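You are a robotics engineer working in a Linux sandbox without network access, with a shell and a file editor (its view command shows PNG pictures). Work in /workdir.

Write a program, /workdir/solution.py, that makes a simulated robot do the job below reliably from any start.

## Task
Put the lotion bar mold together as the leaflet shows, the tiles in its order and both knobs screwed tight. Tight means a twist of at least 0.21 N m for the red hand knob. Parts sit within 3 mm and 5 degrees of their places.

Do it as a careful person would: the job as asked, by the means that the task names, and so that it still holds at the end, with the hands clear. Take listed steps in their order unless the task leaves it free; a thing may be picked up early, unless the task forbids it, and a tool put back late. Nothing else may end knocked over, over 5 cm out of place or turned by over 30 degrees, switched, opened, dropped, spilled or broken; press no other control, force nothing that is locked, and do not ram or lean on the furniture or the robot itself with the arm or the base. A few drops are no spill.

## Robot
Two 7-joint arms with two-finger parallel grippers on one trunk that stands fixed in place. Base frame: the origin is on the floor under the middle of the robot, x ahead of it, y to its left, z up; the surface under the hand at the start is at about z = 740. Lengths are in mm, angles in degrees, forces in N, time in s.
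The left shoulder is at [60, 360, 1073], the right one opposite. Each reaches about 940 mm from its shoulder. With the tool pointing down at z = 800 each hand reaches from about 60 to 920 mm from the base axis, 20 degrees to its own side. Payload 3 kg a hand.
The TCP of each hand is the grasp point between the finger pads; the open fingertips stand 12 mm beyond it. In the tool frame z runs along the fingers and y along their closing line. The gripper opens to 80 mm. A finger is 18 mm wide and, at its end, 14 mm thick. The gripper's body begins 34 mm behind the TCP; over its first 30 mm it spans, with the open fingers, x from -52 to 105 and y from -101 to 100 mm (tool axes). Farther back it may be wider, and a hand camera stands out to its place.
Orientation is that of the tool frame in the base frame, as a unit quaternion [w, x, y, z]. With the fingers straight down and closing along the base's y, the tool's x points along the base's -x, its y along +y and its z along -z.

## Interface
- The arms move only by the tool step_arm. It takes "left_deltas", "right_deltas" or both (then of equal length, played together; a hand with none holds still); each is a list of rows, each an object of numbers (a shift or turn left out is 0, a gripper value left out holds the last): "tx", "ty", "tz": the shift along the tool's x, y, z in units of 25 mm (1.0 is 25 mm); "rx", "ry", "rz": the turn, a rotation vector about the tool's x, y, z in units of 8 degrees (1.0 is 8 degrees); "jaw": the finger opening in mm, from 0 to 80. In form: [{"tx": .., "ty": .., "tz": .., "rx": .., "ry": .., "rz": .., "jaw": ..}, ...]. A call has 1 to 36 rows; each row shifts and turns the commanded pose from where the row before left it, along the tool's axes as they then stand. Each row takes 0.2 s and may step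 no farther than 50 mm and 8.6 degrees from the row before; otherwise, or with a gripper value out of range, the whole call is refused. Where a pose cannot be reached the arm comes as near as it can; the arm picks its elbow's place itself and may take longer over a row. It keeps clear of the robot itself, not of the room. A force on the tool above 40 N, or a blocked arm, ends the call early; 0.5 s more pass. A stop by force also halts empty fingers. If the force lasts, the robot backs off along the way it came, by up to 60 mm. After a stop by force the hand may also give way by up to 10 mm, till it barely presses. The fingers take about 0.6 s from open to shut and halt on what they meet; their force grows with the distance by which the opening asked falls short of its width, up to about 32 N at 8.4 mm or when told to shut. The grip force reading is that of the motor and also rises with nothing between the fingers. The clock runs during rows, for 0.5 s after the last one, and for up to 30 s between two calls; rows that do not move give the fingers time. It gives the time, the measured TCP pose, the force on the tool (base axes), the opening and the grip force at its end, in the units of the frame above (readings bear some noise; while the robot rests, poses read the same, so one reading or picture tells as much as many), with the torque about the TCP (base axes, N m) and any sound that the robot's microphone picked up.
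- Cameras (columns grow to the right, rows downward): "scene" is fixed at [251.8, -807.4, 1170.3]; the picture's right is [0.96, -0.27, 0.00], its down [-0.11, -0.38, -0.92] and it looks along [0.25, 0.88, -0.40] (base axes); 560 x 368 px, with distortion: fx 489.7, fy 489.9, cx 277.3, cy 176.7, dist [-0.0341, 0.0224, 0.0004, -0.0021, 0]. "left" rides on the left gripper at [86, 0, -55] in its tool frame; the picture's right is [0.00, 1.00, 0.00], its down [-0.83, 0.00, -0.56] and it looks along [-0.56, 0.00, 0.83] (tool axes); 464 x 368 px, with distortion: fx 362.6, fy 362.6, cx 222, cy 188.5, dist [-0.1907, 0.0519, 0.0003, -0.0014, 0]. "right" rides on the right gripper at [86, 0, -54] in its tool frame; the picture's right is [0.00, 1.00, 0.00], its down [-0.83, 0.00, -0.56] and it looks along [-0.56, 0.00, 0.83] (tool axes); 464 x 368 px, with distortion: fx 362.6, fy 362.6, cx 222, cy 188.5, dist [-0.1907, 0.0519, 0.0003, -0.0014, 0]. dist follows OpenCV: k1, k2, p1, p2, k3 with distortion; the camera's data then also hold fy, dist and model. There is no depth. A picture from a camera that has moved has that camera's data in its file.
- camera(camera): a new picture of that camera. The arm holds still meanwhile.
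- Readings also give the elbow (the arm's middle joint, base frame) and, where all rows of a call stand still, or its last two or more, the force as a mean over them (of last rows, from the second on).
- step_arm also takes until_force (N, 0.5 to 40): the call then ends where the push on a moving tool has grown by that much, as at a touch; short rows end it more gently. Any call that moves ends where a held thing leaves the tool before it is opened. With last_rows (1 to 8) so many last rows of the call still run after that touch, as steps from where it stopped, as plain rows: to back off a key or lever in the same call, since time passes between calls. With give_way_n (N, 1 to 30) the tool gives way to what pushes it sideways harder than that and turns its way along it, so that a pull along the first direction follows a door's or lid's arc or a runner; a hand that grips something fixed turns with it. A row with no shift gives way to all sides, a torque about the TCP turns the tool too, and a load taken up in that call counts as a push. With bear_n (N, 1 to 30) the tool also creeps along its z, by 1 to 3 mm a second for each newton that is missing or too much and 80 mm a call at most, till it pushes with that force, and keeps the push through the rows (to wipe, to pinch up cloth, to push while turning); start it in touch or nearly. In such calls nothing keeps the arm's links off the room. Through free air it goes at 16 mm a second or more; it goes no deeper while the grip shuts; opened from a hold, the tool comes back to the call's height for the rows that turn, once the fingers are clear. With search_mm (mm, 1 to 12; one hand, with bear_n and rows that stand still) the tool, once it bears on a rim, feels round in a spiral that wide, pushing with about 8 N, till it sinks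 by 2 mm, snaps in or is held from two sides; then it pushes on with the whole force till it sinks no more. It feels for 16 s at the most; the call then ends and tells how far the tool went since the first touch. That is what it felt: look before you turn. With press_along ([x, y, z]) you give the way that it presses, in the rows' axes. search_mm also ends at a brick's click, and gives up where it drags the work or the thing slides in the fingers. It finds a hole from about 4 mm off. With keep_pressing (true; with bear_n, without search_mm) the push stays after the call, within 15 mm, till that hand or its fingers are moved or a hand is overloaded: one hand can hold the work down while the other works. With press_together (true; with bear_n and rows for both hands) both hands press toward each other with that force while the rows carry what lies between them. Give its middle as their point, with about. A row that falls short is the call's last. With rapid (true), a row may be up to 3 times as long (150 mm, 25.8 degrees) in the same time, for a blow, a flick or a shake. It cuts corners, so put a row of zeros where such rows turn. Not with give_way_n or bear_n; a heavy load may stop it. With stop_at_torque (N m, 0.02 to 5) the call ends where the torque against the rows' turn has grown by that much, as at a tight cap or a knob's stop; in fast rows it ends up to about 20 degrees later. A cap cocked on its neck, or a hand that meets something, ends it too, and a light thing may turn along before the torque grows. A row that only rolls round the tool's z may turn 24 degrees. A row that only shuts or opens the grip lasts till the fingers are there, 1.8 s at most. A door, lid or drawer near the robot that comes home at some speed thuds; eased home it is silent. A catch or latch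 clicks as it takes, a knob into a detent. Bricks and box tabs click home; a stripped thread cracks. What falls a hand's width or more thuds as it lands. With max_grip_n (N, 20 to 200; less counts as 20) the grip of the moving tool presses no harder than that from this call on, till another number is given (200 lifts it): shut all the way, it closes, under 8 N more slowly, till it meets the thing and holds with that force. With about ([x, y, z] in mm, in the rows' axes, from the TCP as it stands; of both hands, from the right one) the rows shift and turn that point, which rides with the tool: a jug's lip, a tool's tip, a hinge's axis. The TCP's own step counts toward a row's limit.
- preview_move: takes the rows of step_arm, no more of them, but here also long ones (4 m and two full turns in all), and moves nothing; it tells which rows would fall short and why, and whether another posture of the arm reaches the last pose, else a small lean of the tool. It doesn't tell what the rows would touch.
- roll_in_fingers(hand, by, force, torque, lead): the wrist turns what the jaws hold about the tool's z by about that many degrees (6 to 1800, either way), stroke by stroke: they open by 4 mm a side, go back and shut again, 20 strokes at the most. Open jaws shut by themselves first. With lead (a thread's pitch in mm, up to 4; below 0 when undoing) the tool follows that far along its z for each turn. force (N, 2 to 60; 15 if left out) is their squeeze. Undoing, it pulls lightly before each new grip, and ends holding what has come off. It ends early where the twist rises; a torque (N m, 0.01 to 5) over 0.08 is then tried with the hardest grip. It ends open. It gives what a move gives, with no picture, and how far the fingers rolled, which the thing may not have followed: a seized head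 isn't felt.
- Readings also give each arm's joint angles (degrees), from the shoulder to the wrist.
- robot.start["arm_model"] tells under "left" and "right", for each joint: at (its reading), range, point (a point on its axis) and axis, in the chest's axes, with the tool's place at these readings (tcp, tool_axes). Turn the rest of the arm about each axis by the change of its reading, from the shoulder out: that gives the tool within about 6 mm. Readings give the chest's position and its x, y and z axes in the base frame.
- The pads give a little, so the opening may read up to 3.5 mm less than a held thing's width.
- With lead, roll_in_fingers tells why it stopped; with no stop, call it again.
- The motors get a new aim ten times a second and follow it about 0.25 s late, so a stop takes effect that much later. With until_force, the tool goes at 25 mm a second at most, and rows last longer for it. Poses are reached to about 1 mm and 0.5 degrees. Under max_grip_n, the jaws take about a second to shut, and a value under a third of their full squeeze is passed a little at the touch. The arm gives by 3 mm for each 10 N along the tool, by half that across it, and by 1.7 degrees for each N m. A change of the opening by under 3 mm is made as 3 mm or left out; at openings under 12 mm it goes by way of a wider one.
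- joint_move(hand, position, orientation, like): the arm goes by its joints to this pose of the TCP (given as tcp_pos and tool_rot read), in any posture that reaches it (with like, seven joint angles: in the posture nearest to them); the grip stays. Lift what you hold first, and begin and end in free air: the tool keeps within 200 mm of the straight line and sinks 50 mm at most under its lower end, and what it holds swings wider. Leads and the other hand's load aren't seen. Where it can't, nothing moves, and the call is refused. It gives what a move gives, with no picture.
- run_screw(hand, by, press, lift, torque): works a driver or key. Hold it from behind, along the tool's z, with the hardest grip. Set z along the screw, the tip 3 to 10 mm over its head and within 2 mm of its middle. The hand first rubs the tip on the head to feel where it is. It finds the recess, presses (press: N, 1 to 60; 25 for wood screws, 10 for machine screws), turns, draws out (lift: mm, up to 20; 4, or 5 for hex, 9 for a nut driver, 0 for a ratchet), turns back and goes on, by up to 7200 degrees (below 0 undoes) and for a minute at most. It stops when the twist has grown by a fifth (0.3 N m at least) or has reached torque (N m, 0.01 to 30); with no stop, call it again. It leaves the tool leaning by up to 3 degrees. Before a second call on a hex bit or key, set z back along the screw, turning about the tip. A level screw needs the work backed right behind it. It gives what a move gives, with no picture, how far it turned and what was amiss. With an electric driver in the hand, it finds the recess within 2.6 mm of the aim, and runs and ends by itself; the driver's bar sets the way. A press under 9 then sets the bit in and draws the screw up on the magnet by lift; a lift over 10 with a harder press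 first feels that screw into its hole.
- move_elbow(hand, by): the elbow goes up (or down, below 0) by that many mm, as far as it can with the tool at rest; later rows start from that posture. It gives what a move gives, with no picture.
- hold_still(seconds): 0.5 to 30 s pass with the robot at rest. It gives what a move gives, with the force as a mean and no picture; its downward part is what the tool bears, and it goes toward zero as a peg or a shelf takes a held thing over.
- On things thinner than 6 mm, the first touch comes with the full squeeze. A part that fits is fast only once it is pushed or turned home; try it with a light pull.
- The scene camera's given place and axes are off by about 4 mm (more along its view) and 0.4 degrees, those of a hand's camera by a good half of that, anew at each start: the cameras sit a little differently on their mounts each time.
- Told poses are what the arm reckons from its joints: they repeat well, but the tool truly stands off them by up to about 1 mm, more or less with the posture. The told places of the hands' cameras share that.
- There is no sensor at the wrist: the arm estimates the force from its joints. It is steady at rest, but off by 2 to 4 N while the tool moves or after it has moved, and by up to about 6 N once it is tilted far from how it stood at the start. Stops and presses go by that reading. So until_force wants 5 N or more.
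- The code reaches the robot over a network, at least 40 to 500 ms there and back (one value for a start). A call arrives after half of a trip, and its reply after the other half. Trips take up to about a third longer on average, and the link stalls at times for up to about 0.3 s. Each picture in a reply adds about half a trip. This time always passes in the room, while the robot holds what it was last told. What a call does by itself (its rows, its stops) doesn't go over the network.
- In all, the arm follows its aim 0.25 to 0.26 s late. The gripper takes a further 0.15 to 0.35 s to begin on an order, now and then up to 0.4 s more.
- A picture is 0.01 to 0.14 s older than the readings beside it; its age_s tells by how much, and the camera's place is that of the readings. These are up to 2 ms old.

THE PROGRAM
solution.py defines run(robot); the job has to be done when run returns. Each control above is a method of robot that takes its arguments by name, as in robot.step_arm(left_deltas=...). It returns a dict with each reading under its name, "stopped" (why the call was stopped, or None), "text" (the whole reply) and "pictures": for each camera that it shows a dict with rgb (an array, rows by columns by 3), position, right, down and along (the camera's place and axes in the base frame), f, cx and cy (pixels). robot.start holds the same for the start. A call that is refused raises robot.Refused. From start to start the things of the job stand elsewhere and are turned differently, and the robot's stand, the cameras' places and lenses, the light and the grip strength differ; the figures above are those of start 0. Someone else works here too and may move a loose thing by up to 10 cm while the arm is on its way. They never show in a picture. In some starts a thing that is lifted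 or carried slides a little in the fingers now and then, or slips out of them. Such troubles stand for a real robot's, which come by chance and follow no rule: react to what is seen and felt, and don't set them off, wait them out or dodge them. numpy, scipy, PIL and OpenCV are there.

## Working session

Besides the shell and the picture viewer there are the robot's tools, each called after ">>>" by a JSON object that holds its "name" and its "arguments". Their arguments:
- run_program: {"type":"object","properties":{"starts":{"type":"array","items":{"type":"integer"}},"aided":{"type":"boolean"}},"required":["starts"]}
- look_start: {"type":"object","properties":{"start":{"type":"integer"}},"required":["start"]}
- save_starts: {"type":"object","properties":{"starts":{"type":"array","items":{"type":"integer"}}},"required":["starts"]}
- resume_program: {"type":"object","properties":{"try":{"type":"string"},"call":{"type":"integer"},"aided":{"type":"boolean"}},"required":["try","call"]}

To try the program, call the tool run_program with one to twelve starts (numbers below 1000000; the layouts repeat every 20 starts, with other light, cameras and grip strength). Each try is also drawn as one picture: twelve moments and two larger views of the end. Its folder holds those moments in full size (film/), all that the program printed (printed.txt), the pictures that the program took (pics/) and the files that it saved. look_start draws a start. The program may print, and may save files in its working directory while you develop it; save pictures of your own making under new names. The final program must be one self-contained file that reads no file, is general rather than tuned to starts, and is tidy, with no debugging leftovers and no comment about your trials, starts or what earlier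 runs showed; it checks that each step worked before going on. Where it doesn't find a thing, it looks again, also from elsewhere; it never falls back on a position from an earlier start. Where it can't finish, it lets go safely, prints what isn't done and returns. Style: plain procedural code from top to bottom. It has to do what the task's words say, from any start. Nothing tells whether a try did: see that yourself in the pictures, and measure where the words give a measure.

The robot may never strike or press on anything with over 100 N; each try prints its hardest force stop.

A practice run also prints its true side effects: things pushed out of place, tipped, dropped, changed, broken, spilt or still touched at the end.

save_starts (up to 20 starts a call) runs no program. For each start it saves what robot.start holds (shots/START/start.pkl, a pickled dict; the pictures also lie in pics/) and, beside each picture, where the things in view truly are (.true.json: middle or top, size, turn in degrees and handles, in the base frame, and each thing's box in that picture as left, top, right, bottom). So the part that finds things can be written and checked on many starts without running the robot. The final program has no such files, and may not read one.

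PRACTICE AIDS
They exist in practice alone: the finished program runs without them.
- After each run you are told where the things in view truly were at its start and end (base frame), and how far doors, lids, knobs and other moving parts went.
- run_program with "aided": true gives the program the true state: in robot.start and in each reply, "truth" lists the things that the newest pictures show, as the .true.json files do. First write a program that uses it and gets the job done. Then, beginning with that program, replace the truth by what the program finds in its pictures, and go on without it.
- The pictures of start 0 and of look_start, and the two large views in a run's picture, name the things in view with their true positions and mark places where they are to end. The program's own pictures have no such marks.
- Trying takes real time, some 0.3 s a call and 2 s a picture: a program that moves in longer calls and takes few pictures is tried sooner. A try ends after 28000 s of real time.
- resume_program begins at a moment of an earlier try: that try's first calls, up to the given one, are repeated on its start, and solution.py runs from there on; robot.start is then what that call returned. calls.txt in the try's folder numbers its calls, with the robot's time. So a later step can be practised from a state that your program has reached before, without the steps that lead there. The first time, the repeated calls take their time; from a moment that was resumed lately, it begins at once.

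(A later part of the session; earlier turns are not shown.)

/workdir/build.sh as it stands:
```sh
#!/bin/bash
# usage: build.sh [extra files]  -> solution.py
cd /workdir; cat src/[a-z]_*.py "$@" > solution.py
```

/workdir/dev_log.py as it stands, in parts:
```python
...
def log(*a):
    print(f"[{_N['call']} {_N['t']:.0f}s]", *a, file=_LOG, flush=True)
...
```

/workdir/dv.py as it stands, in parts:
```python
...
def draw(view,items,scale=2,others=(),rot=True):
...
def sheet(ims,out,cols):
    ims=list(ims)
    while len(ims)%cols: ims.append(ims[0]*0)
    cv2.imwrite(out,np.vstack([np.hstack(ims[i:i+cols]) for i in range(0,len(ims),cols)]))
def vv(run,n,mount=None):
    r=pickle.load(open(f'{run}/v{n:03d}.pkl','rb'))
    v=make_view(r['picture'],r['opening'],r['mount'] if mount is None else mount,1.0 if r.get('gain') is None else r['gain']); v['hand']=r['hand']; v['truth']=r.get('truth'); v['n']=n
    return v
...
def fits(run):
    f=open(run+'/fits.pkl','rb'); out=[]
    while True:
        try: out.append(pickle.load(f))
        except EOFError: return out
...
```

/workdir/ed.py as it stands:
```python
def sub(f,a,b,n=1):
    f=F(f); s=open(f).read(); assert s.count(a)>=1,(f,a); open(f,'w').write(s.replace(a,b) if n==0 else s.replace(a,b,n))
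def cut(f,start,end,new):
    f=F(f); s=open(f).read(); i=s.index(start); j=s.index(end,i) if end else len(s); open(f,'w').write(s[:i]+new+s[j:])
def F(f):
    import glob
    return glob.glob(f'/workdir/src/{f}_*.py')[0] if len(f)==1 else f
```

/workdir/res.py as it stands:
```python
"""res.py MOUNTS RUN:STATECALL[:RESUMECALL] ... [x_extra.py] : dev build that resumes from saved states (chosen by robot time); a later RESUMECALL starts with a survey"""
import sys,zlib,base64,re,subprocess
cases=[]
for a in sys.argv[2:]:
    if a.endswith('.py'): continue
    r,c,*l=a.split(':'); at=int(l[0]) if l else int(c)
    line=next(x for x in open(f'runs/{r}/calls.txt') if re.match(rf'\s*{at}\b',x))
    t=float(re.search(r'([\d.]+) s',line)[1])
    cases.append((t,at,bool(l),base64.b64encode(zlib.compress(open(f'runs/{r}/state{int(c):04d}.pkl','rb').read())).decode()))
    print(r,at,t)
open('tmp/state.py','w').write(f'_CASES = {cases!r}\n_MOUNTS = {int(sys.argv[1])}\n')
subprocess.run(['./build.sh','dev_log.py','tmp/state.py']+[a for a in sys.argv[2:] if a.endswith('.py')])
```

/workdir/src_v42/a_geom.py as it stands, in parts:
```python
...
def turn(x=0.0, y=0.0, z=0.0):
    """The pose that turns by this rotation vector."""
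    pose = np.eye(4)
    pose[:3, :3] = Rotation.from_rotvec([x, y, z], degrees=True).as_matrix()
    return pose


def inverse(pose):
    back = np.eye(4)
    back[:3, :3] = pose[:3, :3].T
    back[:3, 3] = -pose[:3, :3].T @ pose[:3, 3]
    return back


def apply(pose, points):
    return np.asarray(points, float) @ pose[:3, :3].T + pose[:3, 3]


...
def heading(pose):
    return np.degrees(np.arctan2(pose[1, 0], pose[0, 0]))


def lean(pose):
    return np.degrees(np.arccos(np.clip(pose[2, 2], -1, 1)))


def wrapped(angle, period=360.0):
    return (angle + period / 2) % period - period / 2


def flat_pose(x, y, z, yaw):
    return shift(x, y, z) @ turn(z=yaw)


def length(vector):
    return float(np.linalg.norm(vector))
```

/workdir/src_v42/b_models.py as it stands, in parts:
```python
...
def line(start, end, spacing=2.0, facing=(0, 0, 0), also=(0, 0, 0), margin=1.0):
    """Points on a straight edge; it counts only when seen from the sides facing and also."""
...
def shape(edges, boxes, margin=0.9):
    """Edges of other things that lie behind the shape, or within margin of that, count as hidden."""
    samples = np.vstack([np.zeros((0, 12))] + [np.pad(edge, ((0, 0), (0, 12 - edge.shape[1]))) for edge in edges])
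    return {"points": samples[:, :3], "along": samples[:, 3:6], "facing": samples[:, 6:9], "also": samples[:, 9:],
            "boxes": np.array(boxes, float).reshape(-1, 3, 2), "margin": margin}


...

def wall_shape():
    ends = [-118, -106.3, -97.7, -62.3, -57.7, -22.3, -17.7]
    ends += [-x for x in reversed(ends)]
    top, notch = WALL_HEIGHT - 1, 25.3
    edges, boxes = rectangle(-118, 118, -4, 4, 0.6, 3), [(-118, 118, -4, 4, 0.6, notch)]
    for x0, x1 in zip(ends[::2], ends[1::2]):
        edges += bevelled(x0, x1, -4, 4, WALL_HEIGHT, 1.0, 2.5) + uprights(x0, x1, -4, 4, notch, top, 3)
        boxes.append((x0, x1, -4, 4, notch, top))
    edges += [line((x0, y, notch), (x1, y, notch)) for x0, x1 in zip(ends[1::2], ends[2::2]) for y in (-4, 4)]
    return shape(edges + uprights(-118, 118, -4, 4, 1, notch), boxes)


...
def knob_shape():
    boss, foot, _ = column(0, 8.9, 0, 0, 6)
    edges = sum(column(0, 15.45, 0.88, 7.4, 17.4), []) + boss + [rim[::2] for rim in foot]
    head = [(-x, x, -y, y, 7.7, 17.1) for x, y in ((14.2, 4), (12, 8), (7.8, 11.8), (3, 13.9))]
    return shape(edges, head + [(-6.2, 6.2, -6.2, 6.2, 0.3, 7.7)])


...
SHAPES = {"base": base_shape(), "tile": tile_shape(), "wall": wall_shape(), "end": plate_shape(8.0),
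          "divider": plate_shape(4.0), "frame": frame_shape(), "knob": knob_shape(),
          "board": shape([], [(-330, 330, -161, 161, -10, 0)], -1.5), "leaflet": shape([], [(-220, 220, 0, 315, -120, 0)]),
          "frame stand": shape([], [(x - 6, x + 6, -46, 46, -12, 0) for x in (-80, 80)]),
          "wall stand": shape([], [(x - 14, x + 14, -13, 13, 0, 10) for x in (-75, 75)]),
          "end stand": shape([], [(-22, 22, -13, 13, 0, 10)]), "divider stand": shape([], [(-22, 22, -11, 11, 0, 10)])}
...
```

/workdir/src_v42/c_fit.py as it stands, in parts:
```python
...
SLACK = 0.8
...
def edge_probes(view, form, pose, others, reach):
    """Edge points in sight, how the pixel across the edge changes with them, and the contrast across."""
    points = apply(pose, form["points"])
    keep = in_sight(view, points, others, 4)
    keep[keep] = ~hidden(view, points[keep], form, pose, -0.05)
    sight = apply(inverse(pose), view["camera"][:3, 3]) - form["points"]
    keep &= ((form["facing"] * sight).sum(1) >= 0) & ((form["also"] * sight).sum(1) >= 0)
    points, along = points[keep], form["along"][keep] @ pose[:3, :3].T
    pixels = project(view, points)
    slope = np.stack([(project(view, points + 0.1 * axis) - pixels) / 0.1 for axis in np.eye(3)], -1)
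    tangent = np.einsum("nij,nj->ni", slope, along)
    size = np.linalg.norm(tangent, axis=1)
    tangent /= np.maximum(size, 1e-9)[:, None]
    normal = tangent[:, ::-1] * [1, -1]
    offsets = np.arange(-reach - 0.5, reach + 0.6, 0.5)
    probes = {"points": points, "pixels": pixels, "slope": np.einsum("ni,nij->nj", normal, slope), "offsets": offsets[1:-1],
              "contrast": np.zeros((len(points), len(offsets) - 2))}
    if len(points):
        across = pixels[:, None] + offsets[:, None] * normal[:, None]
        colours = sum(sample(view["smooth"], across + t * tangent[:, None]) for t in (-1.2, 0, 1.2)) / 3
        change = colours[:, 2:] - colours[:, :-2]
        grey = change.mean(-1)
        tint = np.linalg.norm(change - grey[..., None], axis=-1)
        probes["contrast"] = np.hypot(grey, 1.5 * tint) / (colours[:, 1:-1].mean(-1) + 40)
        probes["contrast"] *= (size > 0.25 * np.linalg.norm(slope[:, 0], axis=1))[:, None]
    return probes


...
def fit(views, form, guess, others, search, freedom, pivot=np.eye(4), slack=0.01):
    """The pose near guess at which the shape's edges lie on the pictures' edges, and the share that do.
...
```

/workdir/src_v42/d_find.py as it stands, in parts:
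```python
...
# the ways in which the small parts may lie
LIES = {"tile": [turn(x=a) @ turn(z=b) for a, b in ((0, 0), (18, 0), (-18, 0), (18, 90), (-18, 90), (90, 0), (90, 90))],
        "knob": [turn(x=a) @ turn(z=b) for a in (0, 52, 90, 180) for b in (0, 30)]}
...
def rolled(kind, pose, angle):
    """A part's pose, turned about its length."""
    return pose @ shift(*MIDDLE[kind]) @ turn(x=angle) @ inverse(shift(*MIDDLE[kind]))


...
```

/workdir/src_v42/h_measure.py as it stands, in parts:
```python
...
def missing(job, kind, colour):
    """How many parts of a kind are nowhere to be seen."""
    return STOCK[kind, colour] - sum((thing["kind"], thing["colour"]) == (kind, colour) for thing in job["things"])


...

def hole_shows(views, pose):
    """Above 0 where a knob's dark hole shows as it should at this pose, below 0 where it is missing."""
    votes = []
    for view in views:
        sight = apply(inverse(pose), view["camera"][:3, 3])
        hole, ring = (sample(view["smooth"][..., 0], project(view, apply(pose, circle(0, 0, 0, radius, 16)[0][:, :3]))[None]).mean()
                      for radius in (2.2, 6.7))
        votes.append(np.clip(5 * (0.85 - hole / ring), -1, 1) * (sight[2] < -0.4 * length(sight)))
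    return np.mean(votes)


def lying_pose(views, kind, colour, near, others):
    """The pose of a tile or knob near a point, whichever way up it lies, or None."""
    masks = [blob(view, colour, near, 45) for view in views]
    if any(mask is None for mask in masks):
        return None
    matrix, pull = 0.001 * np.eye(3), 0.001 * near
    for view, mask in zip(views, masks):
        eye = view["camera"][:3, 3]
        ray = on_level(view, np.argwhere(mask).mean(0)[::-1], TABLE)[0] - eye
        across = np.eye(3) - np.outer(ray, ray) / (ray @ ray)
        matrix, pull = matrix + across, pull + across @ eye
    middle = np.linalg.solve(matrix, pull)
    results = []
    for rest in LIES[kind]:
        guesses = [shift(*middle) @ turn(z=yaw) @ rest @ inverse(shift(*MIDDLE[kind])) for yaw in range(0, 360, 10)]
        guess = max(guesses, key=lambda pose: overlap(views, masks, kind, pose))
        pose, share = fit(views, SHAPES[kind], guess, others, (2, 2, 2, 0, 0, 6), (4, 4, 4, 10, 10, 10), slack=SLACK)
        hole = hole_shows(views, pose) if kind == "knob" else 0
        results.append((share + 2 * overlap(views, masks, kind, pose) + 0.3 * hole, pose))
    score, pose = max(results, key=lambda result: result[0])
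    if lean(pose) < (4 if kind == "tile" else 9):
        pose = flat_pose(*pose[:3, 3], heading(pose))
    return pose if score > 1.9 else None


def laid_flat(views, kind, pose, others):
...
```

View /workdir/tmp/a.png

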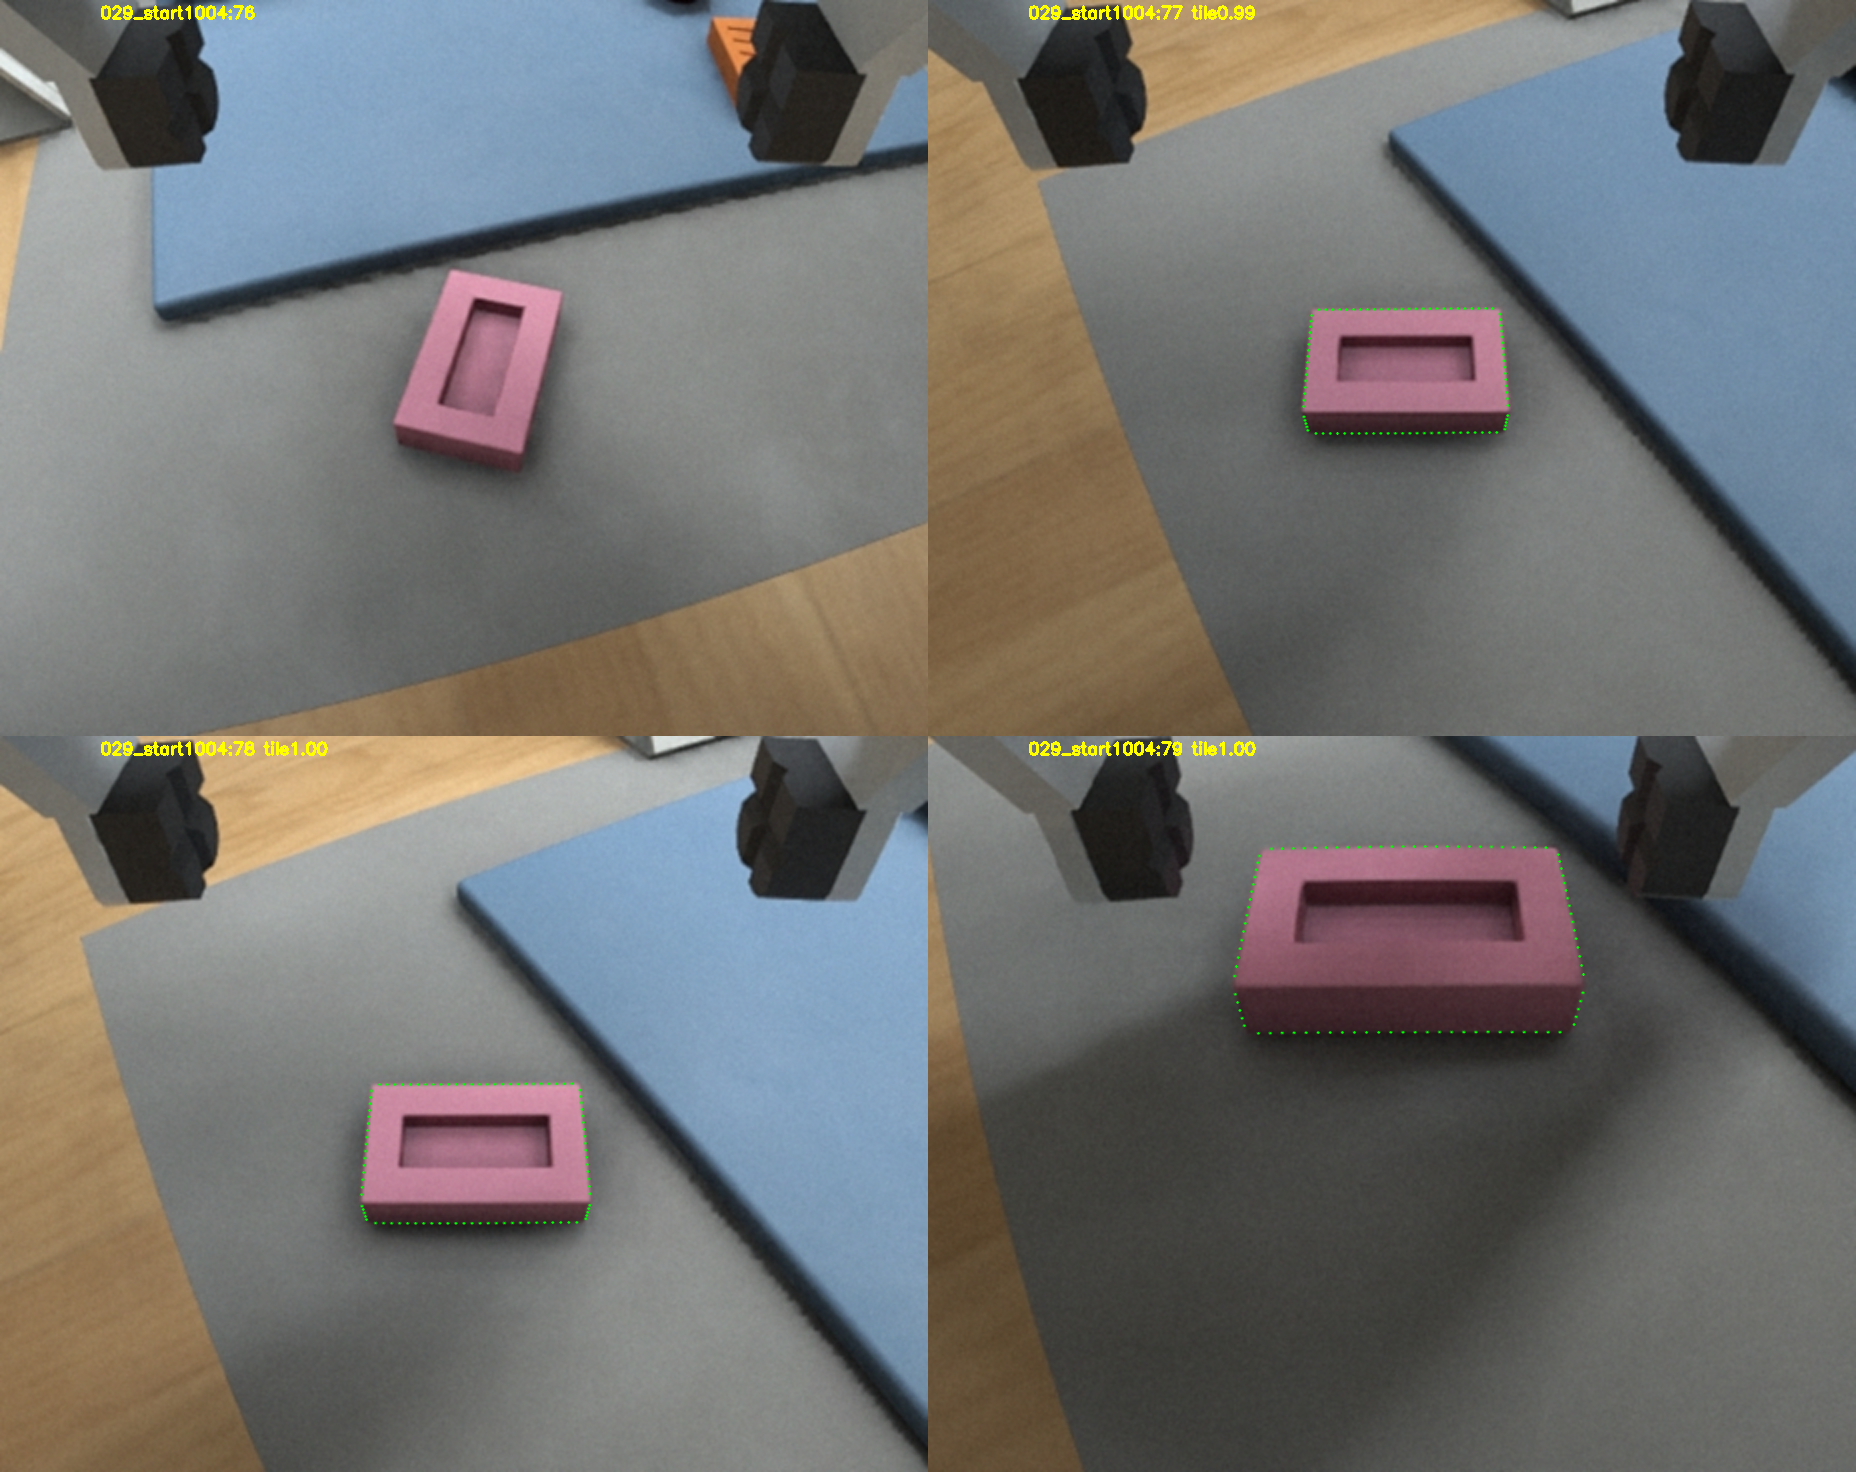

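```bash
cd /workdir && cat > t_recess.py <<'E'
from dv import *
import os
def rim(a,b): return shape([line((-a,y,0),(a,y,0),1.5,(0,0,-1)) for y in (-b,b)]+[line((x,-b,0),(x,b,0),0.7,(0,0,-1)) for x in (-a,a)],[])
def cases(run):
    best={}
    for ns,k,g,(p,s),o,kw in fits(run):
        if k=='tile' and len(ns)==2 and tuple(kw['search'] or ())==(2,2,2,0,0,6):
            if tuple(ns) not in best or s>best[tuple(ns)][1]: best[tuple(ns)]=(p,s)
    return best
if __name__=='__main__':
    r='runs/029_start1004'
    for ns,(p,s) in cases(r).items():
        V=[vv(r,n) for n in ns]
        out=[]
        for a,b in ((18,7),(18.3,7.3),(18.6,7.6),(19,8)):
            out.append(max(fit(V,rim(a,b),q,(),None,(0.3,)*6,slack=SLACK)[1] for q in (p,rolled('tile',p,180))))
        print(ns,p[:3,3],round(lean(p)),round(s,2),np.array(out))
E
python t_recess.py
```

```text
(12, 13) [512.99 245.12 750.13] 0 0.99 [0.12 0.1  0.13 0.12]
(16, 17) [517.6  243.74 751.03] 1 0.99 [0.11 0.07 0.12 0.09]
(24, 25) [615.86 356.26 750.42] 1 1.0 [0.16 0.12 0.12 0.09]
(32, 33) [621.65 257.18 750.18] 0 1.0 [0.06 0.09 0.11 0.13]
(50, 51) [606.82 225.83 750.04] 0 1.0 [0.06 0.07 0.1  0.11]
(58, 59) [532.79 384.83 746.88] 12 0.94 [0.14 0.13 0.12 0.11]
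(76, 77) [573.43 411.48 740.01] 2 0.99 [0.73 1.   0.99 0.5 ]
(89, 90) [598.16 255.23 750.9 ] 1 1.0 [0.66 1.   0.92 0.44]
(102, 103) [596.95 256.08 750.81] 0 0.99 [0.67 0.97 0.92 0.43]
(115, 116) [598.36 255.6  750.77] 0 1.0 [0.68 0.98 0.89 0.46]
(128, 129) [597.52 256.   750.6 ] 0 0.99 [0.61 0.96 0.95 0.48]
(141, 142) [597.86 256.21 750.97] 1 0.99 [0.68 0.99 0.91 0.44]
(154, 155) [598.12 255.6  750.53] 0 1.0 [0.59 0.98 0.96 0.46]
(167, 168) [597.63 256.   750.84] 1 1.0 [0.68 0.98 0.85 0.47]
(172, 173) [577.59 253.63 750.74] 1 1.0 [0.66 0.99 0.95 0.47]
(177, 178) [519.37 251.6  750.62] 0 1.0 [0.57 0.98 0.99 0.47]
(190, 191) [517.63 252.09 750.59] 0 1.0 [0.57 0.99 1.   0.5 ]
(203, 204) [515.96 251.86 750.64] 0 1.0 [0.58 1.   1.   0.47]
```

```bash
cd /workdir && cat > t_recess2.py <<'E'
from t_recess import *
R=rim(18.4,7.4); A=[]
for r in sorted(glob.glob('runs/042_*')+glob.glob('runs/030_*')+glob.glob('runs/029_*')+glob.glob('runs/043_*')):
    if not os.path.isdir(r): continue
    for ns,(p,s) in cases(r).items():
        if s<0.6: continue
        V=[vv(r,n) for n in ns]
        A.append((max(fit(V,R,q,(),None,(0.3,)*6,slack=SLACK)[1] for q in (p,rolled('tile',p,180))),r,ns,round(lean(p)),round(s,2)))
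A.sort(reverse=True)
print(len(A)); [print(a) for a in A[:24]]
print([a for a in A if a[3]>25])
E
python t_recess2.py
```

```text
243
(1.0, 'runs/029_start1004', (203, 204), 0, 1.0)
(1.0, 'runs/029_start1004', (190, 191), 0, 1.0)
(1.0, 'runs/029_start1004', (177, 178), 0, 1.0)
(1.0, 'runs/029_start1004', (89, 90), 1, 1.0)
(1.0, 'runs/029_start1004', (76, 77), 2, 0.99)
(0.9878048780487805, 'runs/029_start1004', (172, 173), 1, 1.0)
(0.9878048780487805, 'runs/029_start1004', (141, 142), 1, 0.99)
(0.9817073170731707, 'runs/029_start1004', (167, 168), 1, 1.0)
(0.9817073170731707, 'runs/029_start1004', (154, 155), 0, 1.0)
(0.9817073170731707, 'runs/029_start1004', (115, 116), 0, 1.0)
(0.975609756097561, 'runs/029_start1004', (128, 129), 0, 0.99)
(0.975609756097561, 'runs/029_start1004', (102, 103), 0, 0.99)
(0.29878048780487804, 'runs/042_start103', (49, 50), 0, 1.0)
(0.25609756097560976, 'runs/043_start1026', (44, 45), 1, 1.0)
(0.25609756097560976, 'runs/029_start1006', (44, 45), 0, 0.99)
(0.25609756097560976, 'runs/029_start1003', (12, 13), 1, 1.0)
(0.24390243902439024, 'runs/029_start1006', (48, 49), 0, 0.99)
(0.23780487804878048, 'runs/042_start93', (45, 46), 0, 0.97)
(0.23780487804878048, 'runs/030_start86', (63, 64), 1, 0.97)
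(0.23170731707317074, 'runs/030_start82', (49, 50), 1, 1.0)
(0.22560975609756098, 'runs/043_start1029', (49, 50), 2, 0.93)
(0.22560975609756098, 'runs/042_start99', (55, 56), 1, 0.9)
(0.22560975609756098, 'runs/042_start95', (37, 38), 2, 0.99)
(0.22560975609756098, 'runs/029_start1001', (68, 69), 0, 1.0)
[]
```

```bash
cd /workdir && python - <<'E'
from ed import *
sub('b','''def wall_shape():''','''def recess_shape():
    """The rim of the recess in a tile's underside."""
    return shape([line((-18.4, y, 0), (18.4, y, 0), 1.5, (0, 0, -1)) for y in (-7.4, 7.4)]
                 + [line((x, -7.4, 0), (x, 7.4, 0), 0.7, (0, 0, -1)) for x in (-18.4, 18.4)], [])


def wall_shape():''')
sub('b','''"knob": knob_shape(),
''','''"knob": knob_shape(), "recess": recess_shape(),
''')
sub('h','''def lying_pose(''','''def recess_shows(views, pose):
    """Above 0 where a tile's recess shows as it should at this pose, below 0 where it is missing."""
    views = [view for view in views if sees_underside(view, pose, 0.25)]
    return fit(views, SHAPES["recess"], pose, (), None, 6 * [0.3], slack=SLACK)[1] - 0.55 if views else 0.0


def lying_pose(''')
sub('h','''def hole_shows(views, pose):''','''def sees_underside(view, pose, steepness):
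    sight = apply(inverse(pose), view["camera"][:3, 3])
    return sight[2] < -steepness * length(sight)


def hole_shows(views, pose):''')
sub('h','''        sight = apply(inverse(pose), view["camera"][:3, 3])
        hole, ring''','''        hole, ring''')
sub('h','''(sight[2] < -0.4 * length(sight)))''','''sees_underside(view, pose, 0.4))''')
sub('h','''        pose = flat_pose(*pose[:3, 3], heading(pose))
    return pose if score > 1.9 else None''','''        pose = flat_pose(*pose[:3, 3], heading(pose))
    if kind == "tile":
        pose = max((pose, rolled(kind, pose, 180)), key=lambda turned: recess_shows(views, turned))
    return pose if score > 1.9 else None''')
E
grep -n "MOUNT \|EVENT\|INSPECT\|SEARCH" runs/029_start1004/log.txt | sed -n 1,60p | cut -c1-200; sed -n 195,212p runs/029_start1004/calls.txt | cut -c1-150; ls runs/029_start1004/state*
```

```text
48:[41 53s] MOUNT tile yellow
60:[45 70s] INSPECT  yellow tile <[513.  245.1 750.1] h129.7 l0.0> -> True (1.1s)
73:[55 86s] EVENT DROP(77)
88:[60 92s] INSPECT  yellow tile <[517.6 243.7 751. ] h138.7 l0.0> -> True (1.0s)
89:[60 92s] SEARCH_FOR  yellow tile <[517.6 243.7 751. ] h138.7 l0.0> -> None (1.0s)
114:[75 114s] EVENT bear(0,0,-3)
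131:[82 124s] MOUNT tile purple
143:[86 131s] INSPECT  purple tile <[615.9 356.3 750.4] h11.5 l0.0> -> True (1.0s)
168:[101 153s] EVENT bear(0,-0,-4)
185:[108 162s] MOUNT tile green
197:[112 169s] INSPECT  green tile <[621.7 257.2 750.2] h148.5 l0.0> -> True (0.9s)
210:[122 185s] EVENT DROP(120)
218:[127 191s] INSPECT  green tile <[568.6 145.5 750. ] h165.0 l0.5> -> False (0.3s)
262:[167 239s] SEARCH_FOR  green tile <[568.6 145.5 750. ] h165.0 l0.5> -> None (10.2s)
274:[171 254s] INSPECT  green tile <[606.8 225.8 750. ] h152.9 l0.0> -> True (0.9s)
315:[192 283s] MOUNT tile pink
327:[196 290s] INSPECT  pink tile <[532.8 384.8 746.9] h-101.3 l12.2> -> True (1.0s)
341:[206 309s] EVENT DROP(117)
349:[211 315s] INSPECT  pink tile <[526.7 266.9 755.6] h-124.5 l11.5> -> False (0.3s)
393:[251 362s] SEARCH_FOR  pink tile <[526.7 266.9 755.6] h-124.5 l11.5> -> None (10.1s)
405:[255 377s] INSPECT  pink tile <[573.4 411.5 740. ] h60.2 l0.0> -> True (1.1s)
430:[270 399s] EVENT bear(1,-0,0)
432:[271 416s] EVENT search(3,0,0)
447:[279 426s] EVENT bear(0,-0,0)
449:[280 442s] EVENT search(2,0,-0)
464:[288 452s] EVENT bear(0,0,0)
466:[289 469s] EVENT search(-0,-3,0)
498:[304 492s] INSPECT  pink tile <[598.2 255.2 750.9] h30.1 l0.0> -> True (0.9s)
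499:[304 492s] SEARCH_FOR  pink tile <[598.2 255.2 750.9] h30.1 l0.0> -> None (0.9s)
524:[319 513s] EVENT bear(1,-1,0)
526:[320 530s] EVENT search(0,-3,0)
541:[328 540s] EVENT bear(-0,0,0)
543:[329 556s] EVENT search(3,0,0)
558:[337 566s] EVENT bear(0,-0,0)
560:[338 583s] EVENT search(-0,-3,0)
592:[353 606s] INSPECT  pink tile <[596.9 256.1 750.8] h30.1 l0.0> -> True (1.0s)
593:[353 606s] SEARCH_FOR  pink tile <[596.9 256.1 750.8] h30.1 l0.0> -> None (1.0s)
618:[368 627s] EVENT bear(-0,0,-0)
620:[369 644s] EVENT search(0,-3,0)
635:[377 653s] EVENT bear(0,-0,-0)
637:[378 670s] EVENT search(-0,-3,-0)
652:[386 680s] EVENT bear(0,-0,0)
654:[387 696s] EVENT search(-1,-3,0)
686:[402 719s] INSPECT  pink tile <[598.4 255.6 750.8] h30.1 l0.0> -> True (0.9s)
687:[402 719s] SEARCH_FOR  pink tile <[598.4 255.6 750.8] h30.1 l0.0> -> None (0.9s)
712:[417 740s] EVENT bear(0,-0,0)
714:[418 757s] EVENT search(3,0,0)
729:[426 767s] EVENT bear(0,-0,-0)
731:[427 784s] EVENT search(-0,-3,0)
746:[435 794s] EVENT bear(0,-0,-0)
748:[436 810s] EVENT search(3,-0,-0)
780:[451 833s] INSPECT  pink tile <[597.5 256.  750.6] h30.1 l0.0> -> True (0.9s)
781:[451 833s] SEARCH_FOR  pink tile <[597.5 256.  750.6] h30.1 l0.0> -> None (0.9s)
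806:[466 856s] EVENT bear(0,-1,0)
808:[467 873s] EVENT search(3,-0,-0)
823:[475 883s] EVENT bear(0,-1,-0)
825:[476 900s] EVENT search(0,-2,-0)
840:[484 909s] EVENT bear(-0,0,-0)
842:[485 926s] EVENT search(3,-1,0)
874:[500 949s] INSPECT  pink tile <[597.9 256.2 751. ] h30.4 l0.0> -> True (1.0s)
195 289.5 s step_arm
196 289.6 s camera
197 296.0 s step_arm
198 296.1 s camera
199 297.4 s step_arm
200 299.4 s step_arm
201 299.4 s camera
202 301.4 s step_arm
203 303.4 s step_arm
204 305.0 s step_arm
205 306.9 s step_arm
206 308.9 s step_arm
207 310.5 s step_arm
208 312.3 s step_arm
209 312.4 s camera
210 315.2 s step_arm
211 315.3 s camera
212 316.5 s step_arm
runs/029_start1004/state0041.pkl
runs/029_start1004/state0082.pkl
runs/029_start1004/state0108.pkl
runs/029_start1004/state0192.pkl
```

```bash
cd /workdir && python - <<'E'
from ed import *
sub('d','''[turn(x=a) @ turn(z=b) for a, b in ((0, 0), (18, 0), (-18, 0), (18, 90), (-18, 90), (90, 0), (90, 90))]''','''[turn(x=a) @ turn(z=b) for a in (0, 18, 42, 90) for b in (0, 90)]''')
E
cat > t_recess3.py <<'E'
from t_recess import *
import re
n=0
for r in sorted(glob.glob('runs/042_*')+glob.glob('runs/030_*')+glob.glob('runs/029_*')+glob.glob('runs/043_*'))[int(sys.argv[1])::2]:
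    if not os.path.isdir(r): continue
    last=[]; oth={}
    for ns,k,g,(p,s),o,kw in fits(r):
        if k=='tile' and len(ns)==2: oth.setdefault(tuple(ns),[(SHAPES[a],b) for a,b in o if a!='mold'])
    for l in open(r+'/log.txt'):
        m=re.search(r' look (\d+)',l)
        if m: last=(last+[int(m[1])])[-2:]
        m=re.search(r'INSPECT  (\w+) tile <\[([^\]]*)\] h(\S+) l(\S+)> -> True',l)
        if m:
            P=np.array(m[2].split(),float); V=[vv(r,i) for i in last]
            q=lying_pose(V,'tile',m[1],P+(4,-3,6),oth[tuple(last)]); n+=1
            if q is None: print(r,last,'NONE'); continue
            if length(q[:3,3]-P)>1 or abs(lean(q)-float(m[4]))>2.5 or abs(wrapped(heading(q)-float(m[3]),180))>2: print(r,last,m[1],P,m[3],m[4],'->',q[:3,3],round(heading(q),1),round(lean(q),1))
print(n)
E
(OMP_NUM_THREADS=1 python t_recess3.py 0 > tmp/r0.txt & OMP_NUM_THREADS=1 python t_recess3.py 1 > tmp/r1.txt; wait); cat tmp/r0.txt tmp/r1.txt; python res.py 1 029_start1004:192:211
```

```text
runs/029_start1004 [76, 77] pink [573.4 411.5 740. ] 60.2 0.0 -> [573.43 411.47 752.01] 60.2 180.0
runs/029_start1004 [89, 90] pink [598.2 255.2 750.9] 30.1 0.0 -> [598.13 255.26 762.94] 30.2 180.0
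runs/029_start1004 [102, 103] pink [596.9 256.1 750.8] 30.1 0.0 -> [596.9  256.1  762.82] -149.8 180.0
runs/029_start1004 [115, 116] pink [598.4 255.6 750.8] 30.1 0.0 -> [598.29 255.63 762.79] 30.3 180.0
runs/029_start1004 [128, 129] pink [597.5 256.  750.6] 30.1 0.0 -> [597.37 256.04 762.63] 30.2 180.0
runs/029_start1004 [141, 142] pink [597.9 256.2 751. ] 30.4 0.0 -> [597.86 256.21 762.96] -149.6 180.0
runs/029_start1004 [154, 155] pink [598.1 255.6 750.5] 30.3 0.0 -> [597.96 255.81 762.77] 30.5 180.0
runs/029_start1004 [167, 168] pink [597.6 256.  750.8] 30.4 0.0 -> [597.6  256.05 762.88] 30.6 180.0
runs/029_start1004 [172, 173] pink [577.6 253.6 750.7] 30.0 0.0 -> [577.61 253.76 762.9 ] -149.7 180.0
runs/029_start1004 [177, 178] pink [519.4 251.6 750.6] 149.9 0.0 -> [519.43 251.7  762.61] 149.9 180.0
runs/029_start1004 [190, 191] pink [517.6 252.1 750.6] 150.1 0.0 -> [517.69 252.14 762.56] 150.2 180.0
runs/029_start1004 [203, 204] pink [516.  251.9 750.6] 150.4 0.0 -> [515.94 251.8  762.43] 150.6 180.0
128
runs/029_start1007 [46, 47] green [758.  298.3 761.8] 179.8 14.3 -> [757.11 295.27 763.28] 179.6 46.2
115
029_start1004 211 315.3
```

```bash
cd /workdir && grep -n "LIES = " -A1 src/d_find.py && python - <<'E'
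from t_recess import *
r='runs/029_start1007'
V=[vv(r,n) for n in (46,47)]
print([t for t in V[1]['truth'] if 'leaf' in t['name']])
q=lying_pose(V,'tile','green',np.array([762,295,768.]),[])
print(q[:3,3],lean(q))
sheet([draw(v,[(SHAPES['tile'],q)]) for v in V],'tmp/a.png',2)
E
```

```text
19:LIES = {"tile": [turn(x=a) @ turn(z=b) for a in (0, 18, 42, 90) for b in (0, 90)],
20-        "knob": [turn(x=a) @ turn(z=b) for a in (0, 52, 90, 180) for b in (0, 30)]}
[{'name': 'leaf tile', 'centre': [757.0, 300.0, 767.0], 'size': [34.0, 54.0, 12.0], 'yaw': -90.0, 'tilt': 45, 'foot_top_z': [750.0, 783.0]}]
[757.12 295.27 763.27] 46.155020262505815
```

View /workdir/tmp/a.png

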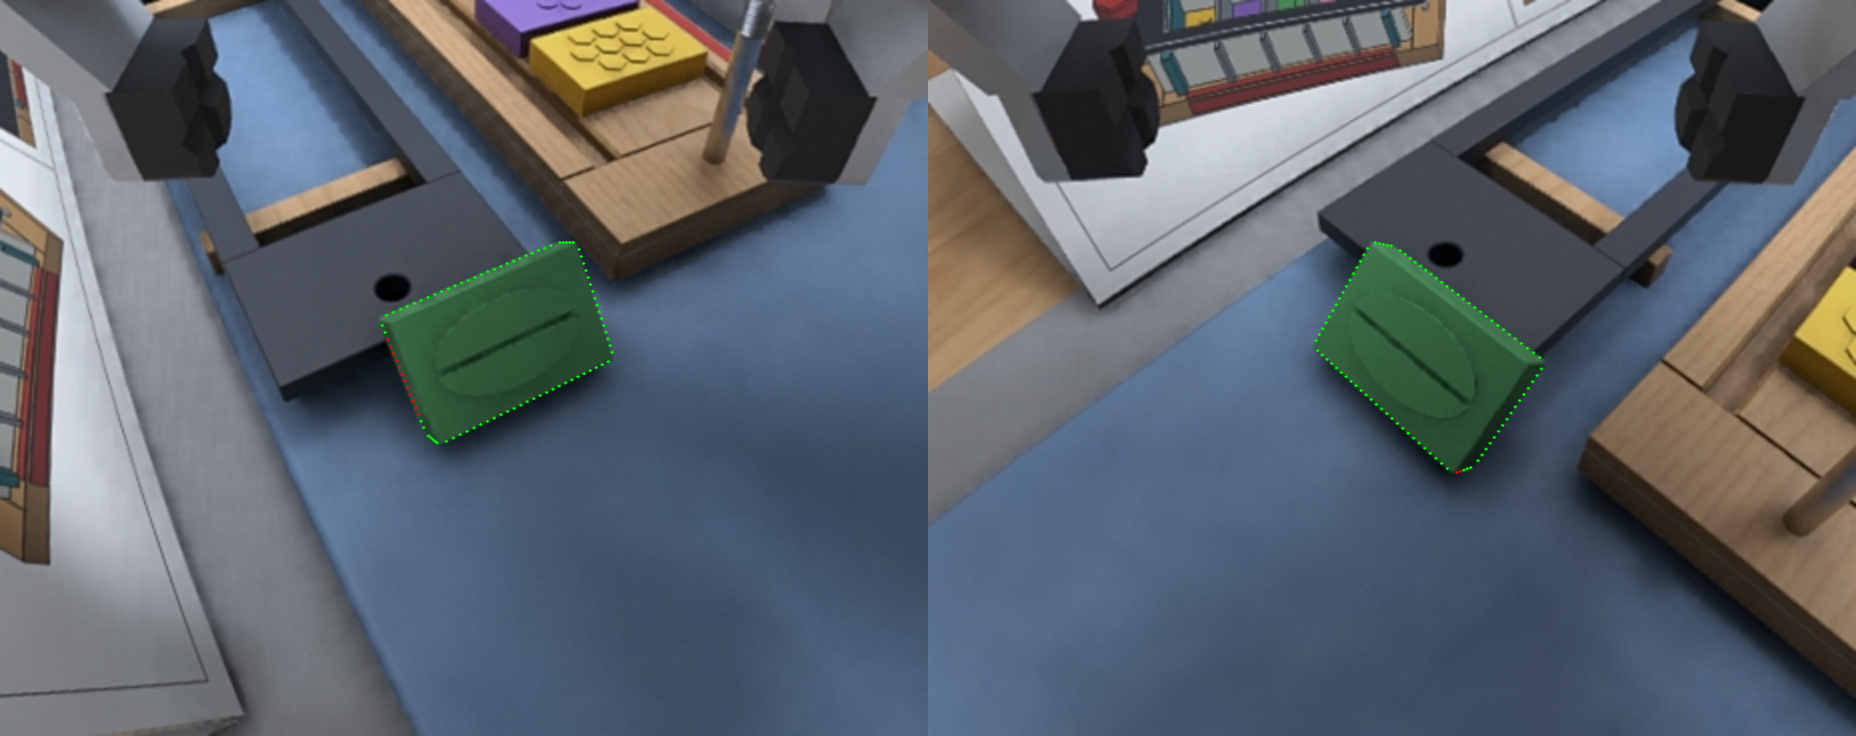

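>>> {"name": "resume_program", "arguments": {"try": "029_start1004", "call": 211}}

```text
start 1004: the program ran to its end; ended at 523 s after 120 calls; force stops 0; side effects: none; picture: runs/045_start1004/film.png
truly, at the start (base frame, mm): mold base middle [515.0, 34.0, 790.0], turned -88.0 degrees; honeycomb tile middle [513.0, 246.0, 756.0], turned 40.0 degrees; flower tile middle [616.0, 357.0, 756.0], turned -78.0 degrees; leaf tile middle [622.0, 258.0, 756.0], turned 59.0 degrees; star tile middle [533.0, 387.0, 752.0], turned -10.0 degrees; stripe tile middle [430.0, 312.0, 756.0], turned 167.0 degrees; long mold wall middle [377.0, 30.0, 772.0], turned -88.0 degrees; long mold wall middle [423.0, 32.0, 772.0], turned -88.0 degrees; mold end middle [632.0, -207.0, 769.0], turned 2.0 degrees; mold divider middle [589.0, -209.0, 769.0], turned 2.0 degrees; mold divider middle [546.0, -210.0, 769.0], turned 2.0 degrees; mold divider middle [503.0, -211.0, 769.0], turned 2.0 degrees; mold divider middle [460.0, -212.0, 769.0], turned 2.0 degrees; mold end middle [417.0, -213.0, 769.0], turned 2.0 degrees; clamp frame middle [629.0, 38.0, 766.0], turned -88.0 degrees; red hand knob middle [434.0, 242.0, 760.0], turned -88.0 degrees
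truly, at the end (base frame, mm): mold base middle [515.0, 34.0, 790.0], turned -88.0 degrees; honeycomb tile middle [513.0, 114.0, 776.0], turned 92.0 degrees; flower tile middle [514.0, 74.0, 776.0], turned -88.0 degrees; leaf tile middle [516.0, 34.0, 776.0], turned 92.0 degrees; star tile middle [517.0, -6.0, 776.0], turned -89.0 degrees; stripe tile middle [430.0, 312.0, 756.0], turned 167.0 degrees; long mold wall middle [377.0, 30.0, 772.0], turned -88.0 degrees; long mold wall middle [423.0, 32.0, 772.0], turned -88.0 degrees; mold end middle [632.0, -207.0, 769.0], turned 2.0 degrees; mold divider middle [589.0, -209.0, 769.0], turned 2.0 degrees; mold divider middle [546.0, -210.0, 769.0], turned 2.0 degrees; mold divider middle [503.0, -211.0, 769.0], turned 2.0 degrees; mold divider middle [460.0, -212.0, 769.0], turned 2.0 degrees; mold end middle [417.0, -213.0, 769.0], turned 2.0 degrees; clamp frame middle [629.0, 38.0, 766.0], turned -88.0 degrees; red hand knob middle [434.0, 242.0, 760.0], turned -88.0 degrees
The mold is put together and both knobs are tight.
```

```bash
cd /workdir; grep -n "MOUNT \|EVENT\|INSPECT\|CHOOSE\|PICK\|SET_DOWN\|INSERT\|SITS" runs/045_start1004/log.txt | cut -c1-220
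```

```text
46:[251 365s] MOUNT tile pink
60:[255 382s] INSPECT  pink tile <[573.5 411.6 752.4] h-119.7 l180.0> -> True (1.3s)
61:[255 382s] CHOOSE -> PLAN pink tile <[573.5 411.6 752.4] h-119.7 l180.0> left cost 8.0 grip <[-3.9  0.  -4.7] h180.0 l30.0> w34 tilt 60 seat None (1.8s)
72:[263 397s] PICK -> held (0.3s)
83:[268 410s] SET_DOWN  left 34 <[0. 0. 0.] h0.0 l60.0> -> None (1.1s)
98:[273 418s] INSPECT  pink tile <[557.1 314.5 778.2] h-16.1 l89.9> -> True (1.3s)
100:[273 418s] CHOOSE -> PLAN pink tile <[557.1 314.5 778.2] h-16.1 l89.9> right cost 11.3 grip <[17.9  0.   9.4] h180.0 l120.0> w34 tilt 50 seat None (6.0s)
107:[278 435s] PICK -> again (0.0s)
108:[278 435s] CHOOSE -> PLAN pink tile <[557.1 314.5 778.2] h-16.1 l89.9> left cost 12.7 grip <[18.1  0.  11.3] h180.0 l112.5> w34 tilt 55 seat None (6.0s)
123:[290 459s] PICK -> held (0.3s)
134:[295 469s] SET_DOWN  left 34 <[0. 0. 0.] h0.0 l55.0> -> None (1.0s)
151:[302 480s] INSPECT  pink tile <[557.3 313.7 750.9] h30.4 l0.0> -> True (1.1s)
153:[302 480s] CHOOSE -> PLAN pink tile <[557.3 313.7 750.9] h30.4 l0.0> left cost 1.5 grip <[-0.  -2.  14.2] h90.0 l180.0> w54 tilt None seat <[40.  0. 20.] h90.0 l0.0> (0.2s)
164:[310 492s] PICK -> held (0.2s)
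178:[317 503s] EVENT bear(-0,-0,-3)
192:[324 512s] SITS pink tile <[516.6  -7.1 770.7] h1.5 l0.1> <[40.  0. 20.] h90.0 l0.0> <[ 0.5 -0.4  0.3] h-0.0 l0.1> -> True (0.0s)
194:[324 512s] INSERT -> seated (1.7s)
```

```bash
cd /workdir && cp -r src src_v45 && ./build.sh && python -m pyflakes solution.py 2>&1 | head; cat > lint.py <<'E'
import ast,re,sys
src=open('/workdir/solution.py').read(); T=ast.parse(src)
defs={}
for n in T.body:
    if isinstance(n,ast.FunctionDef): defs[n.name]=n.lineno
    elif isinstance(n,ast.Assign):
        for t in n.targets:
            for x in ast.walk(t):
                if isinstance(x,ast.Name) and isinstance(x.ctx,ast.Store): 
                    if x.id in defs: print('redefined',x.id)
                    defs[x.id]=n.lineno
uses={}
for n in T.body:
    loc={x.id for x in ast.walk(n) if isinstance(x,ast.Name) and isinstance(x.ctx,ast.Store)}|{x.arg for x in ast.walk(n) if isinstance(x,ast.arg)} if isinstance(n,ast.FunctionDef) else set()
    if isinstance(n,ast.FunctionDef):
        loads={x.id for x in ast.walk(n) if isinstance(x,ast.Name) and isinstance(x.ctx,ast.Load)}
        for v in sorted(loc):
            if v not in loads and v!='_': print('unused local',n.name,v)
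            if v in defs: print('shadows',n.name,v)
    for x in ast.walk(n):
        if isinstance(x,ast.Name) and isinstance(x.ctx,ast.Load) and x.id in defs and x.id not in loc:
            uses.setdefault(x.id,[]).append(x.lineno)
for d,l in defs.items():
    if d not in uses and d!='run': print('unused',d)
    elif d in uses and min(uses[d])<l: print('used before defined',d,min(uses[d]),l)
print('no docstring:',[n.name for n in T.body if isinstance(n,ast.FunctionDef) and not ast.get_docstring(n)])
L=src.splitlines(); print(len(L),'lines')
for i,l in enumerate(L,1):
    if len(l)>120: print(i,len(l),l.strip()[:200])
E
python lint.py
```

```text
python3.13: No module named pyflakes
shadows line steps
shadows make_view mount
shadows best_step steps
shadows covering steps
used before defined skin 605 775
used before defined obstacles 613 852
used before defined inspect 1246 1408
no docstring: ['shift', 'inverse', 'apply', 'rotation_vector', 'heading', 'lean', 'wrapped', 'flat_pose', 'length', 'outline', 'rectangle', 'uprights', 'circle', 'base_shape', 'wall_shape', 'frame_shape', 'knob_shape', 'bottom', 'in_picture', 'stepped', 'find_board', 'take_reading', 'new_arm', 'rows_through', 'look', 'hand_points', 'cross', 'obstacles', 'raised', 'go', 'park', 'new_thing', 'seated', 'loose', 'mold_shape', 'standing', 'sees_underside', 'holding', 'bear_down', 'cheapest', 'open_steps', 'run']
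1861 lines
205 126 for side, (x, z, seen) in itertools.product((-1, 1), ((46, 1, 1), (46, PLATE_HEIGHT - 0.7, 1), (45.3, PLATE_HEIGHT, -1))):
206 121 edges.append(line((side * x, -half, z), (side * x, half, z), thickness / 20, (side * seen, 0, seen), margin=0.7))
236 123 edges = [np.hstack([apply(pose, form["points"])] + [form[key] @ pose[:3, :3].T for key in ("along", "facing", "also")])
262 123 "board": shape([], [(-330, 330, -161, 161, -10, 0)], -1.5), "leaflet": shape([], [(-220, 220, 0, 315, -120, 0)]),
366 124 probes = {"points": points, "pixels": pixels, "slope": np.einsum("ni,nij->nj", normal, slope), "offsets": offsets[1:-1],
476 121 RESTS = {"frame": (11.7, (296, 78), 18), "wall": (0, (236, 8), 44), "end": (0, (92, 8), 38), "divider": (0, (92, 4), 38),
533 121 turned = cv2.warpAffine(picture, warp[::-1], (2 * half, 2 * half), flags=cv2.INTER_LINEAR | cv2.WARP_INVERSE_MAP)
651 122 seen = np.maximum((sight * outward).sum(-1), 0) / np.linalg.norm(sight, axis=-1) * in_picture(view, pixels, 0)
837 125 -side * np.arctan2(cross(level, hinge) @ forearm, level @ hinge), np.arccos(np.clip(forearm @ fingers, -1, 1)),
924 122 OFFSETS = {"tile": (-2, 2, -6, 6, -10, 12, -16), "wall": (0,), "end": (0, -16, 16), "divider": (0, -8, 8), "frame": (36,),
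988 124 return square @ turn(x=np.degrees(roll)) @ turn(y=np.degrees(pitch)) @ shift(z=depth - FINGERTIP), abs(np.degrees(roll))
997 126 for about, (giver, taker), back in itertools.product((turn(), turn(z=180)), itertools.permutations(job["arms"]), (0, -3)):
998 123 grip, take = edge_grip(part, about, 40, back=back)[0], about @ shift(-8, 0, height - 6) @ turn(y=-30) @ turn(x=180)
1002 129 first = back + effort(giver["hand"], start) + crowding(start, height + PICK_GAP, others) + part["trouble"][giver["hand"]]
1014 123 """The cheapest way to pinch a fallen plate anyhow and set it down clear; one that is upside down is left to topple."""
1034 122 """The least cost, and the arm and tool pose, for putting the shut fingers on a spot of a part and moving that way."""
1037 126 return min(((sum(effort(arm["hand"], pose) + crowding(pose, 0, others) for pose in (tool, shift(*way) @ tool)), arm, tool)
1042 121 """The shortest free way, other than the last, to drag a larger part to where it can be gripped; else the longest."""
1058 123 best, there = {"arm": arm, "part": part, "tool": tool, "way": way}, dict(part, pose=shift(*way) @ part["pose"])
1066 128 """The tool's pose over the origin, turned by attitude from straight down, when the part that it holds touches the level."""
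1127 129 LOOKOUTS = {"left": ((430, 290, 1110, 28), (530, 420, 1110, 28), (530, 160, 1110, 28), (560, 130, 1060, 5), (560, 380, 1060, 5)),
1128 131 "right": ((430, -110, 1110, 28), (530, -240, 1110, 28), (530, 20, 1110, 28), (560, 50, 1060, 5), (560, -200, 1060, 5))}
1137 131 return {"kind": kind, "pose": pose, "colour": colour, "seat": None, "inspected": False, "trouble": {"left": 0.0, "right": 0.5}}
1145 125 return [thing for thing in job["things"] if (thing["kind"], thing["colour"]) == (kind, colour) and thing["seat"] is None]
1234 129 stands = [length(difference(pose, thing["pose"])[:3]) for thing in job["things"] if thing["kind"] == kind + " stand"]
1297 122 return mold_in_view(job, look_around(job, apply(job["base"]["pose"], (0, 0, BASE_TOP)), 260), slack=SLACK) is not None
1319 121 _, labels, stats, centres = cv2.connectedComponentsWithStats(cv2.morphologyEx(mask, cv2.MORPH_OPEN, np.ones((3, 3))))
1345 132 hole, ring = (sample(view["smooth"][..., 0], project(view, apply(pose, circle(0, 0, 0, radius, 16)[0][:, :3]))[None]).mean()
1389 124 guess = flat_pose(x, y, level, heading(pose)) @ turn(x=90 * np.sign(pose[2, 1])) @ inverse(shift(*MIDDLE[kind]))
1443 125 for handicap, slid, search, (x, z, pitch) in ((0, 0, None, (0.6, 0.6, 0.4)), (0.1, 0, (0, 0, 8, 0, 0, 0), (0.6, 6, 0.4)),
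1471 126 (3, 3, half + 2, 0, 4, 0), freedom), key=lambda result: result[1])
1561 124 mold = mold_in_view(job, views[-2:], slack=SLACK) if holding(arm, width) and measure_load(arm, views[-2:]) else None
1650 121 """Holds a plate upright in the air, and has the other hand take and insert it. Tells how it went, as insert does."""
1678 129 return best or cheapest([hand_over_plan(job, part, seat) for part in fallen] + [clearing_plan(job, part) for part in fallen])
1815 134 return ([(f"{colour} tile", "tile", colour, flat_pose(PITCH * (i - 2), 0, BASE_TOP, 90)) for i, colour in enumerate(job["order"])]
1818 123 + [("divider", "divider", "pale", flat_pose(way * PITCH * u, 0, BASE_TOP, 90)) for u in (1.5, 0.5, -0.5, -1.5)]
1819 125 + [("clamp frame", "frame", "dark", shift(z=MOLD_TOP))] + [("knob", "knob", "red", seat) for seat in KNOB_SEATS])
```

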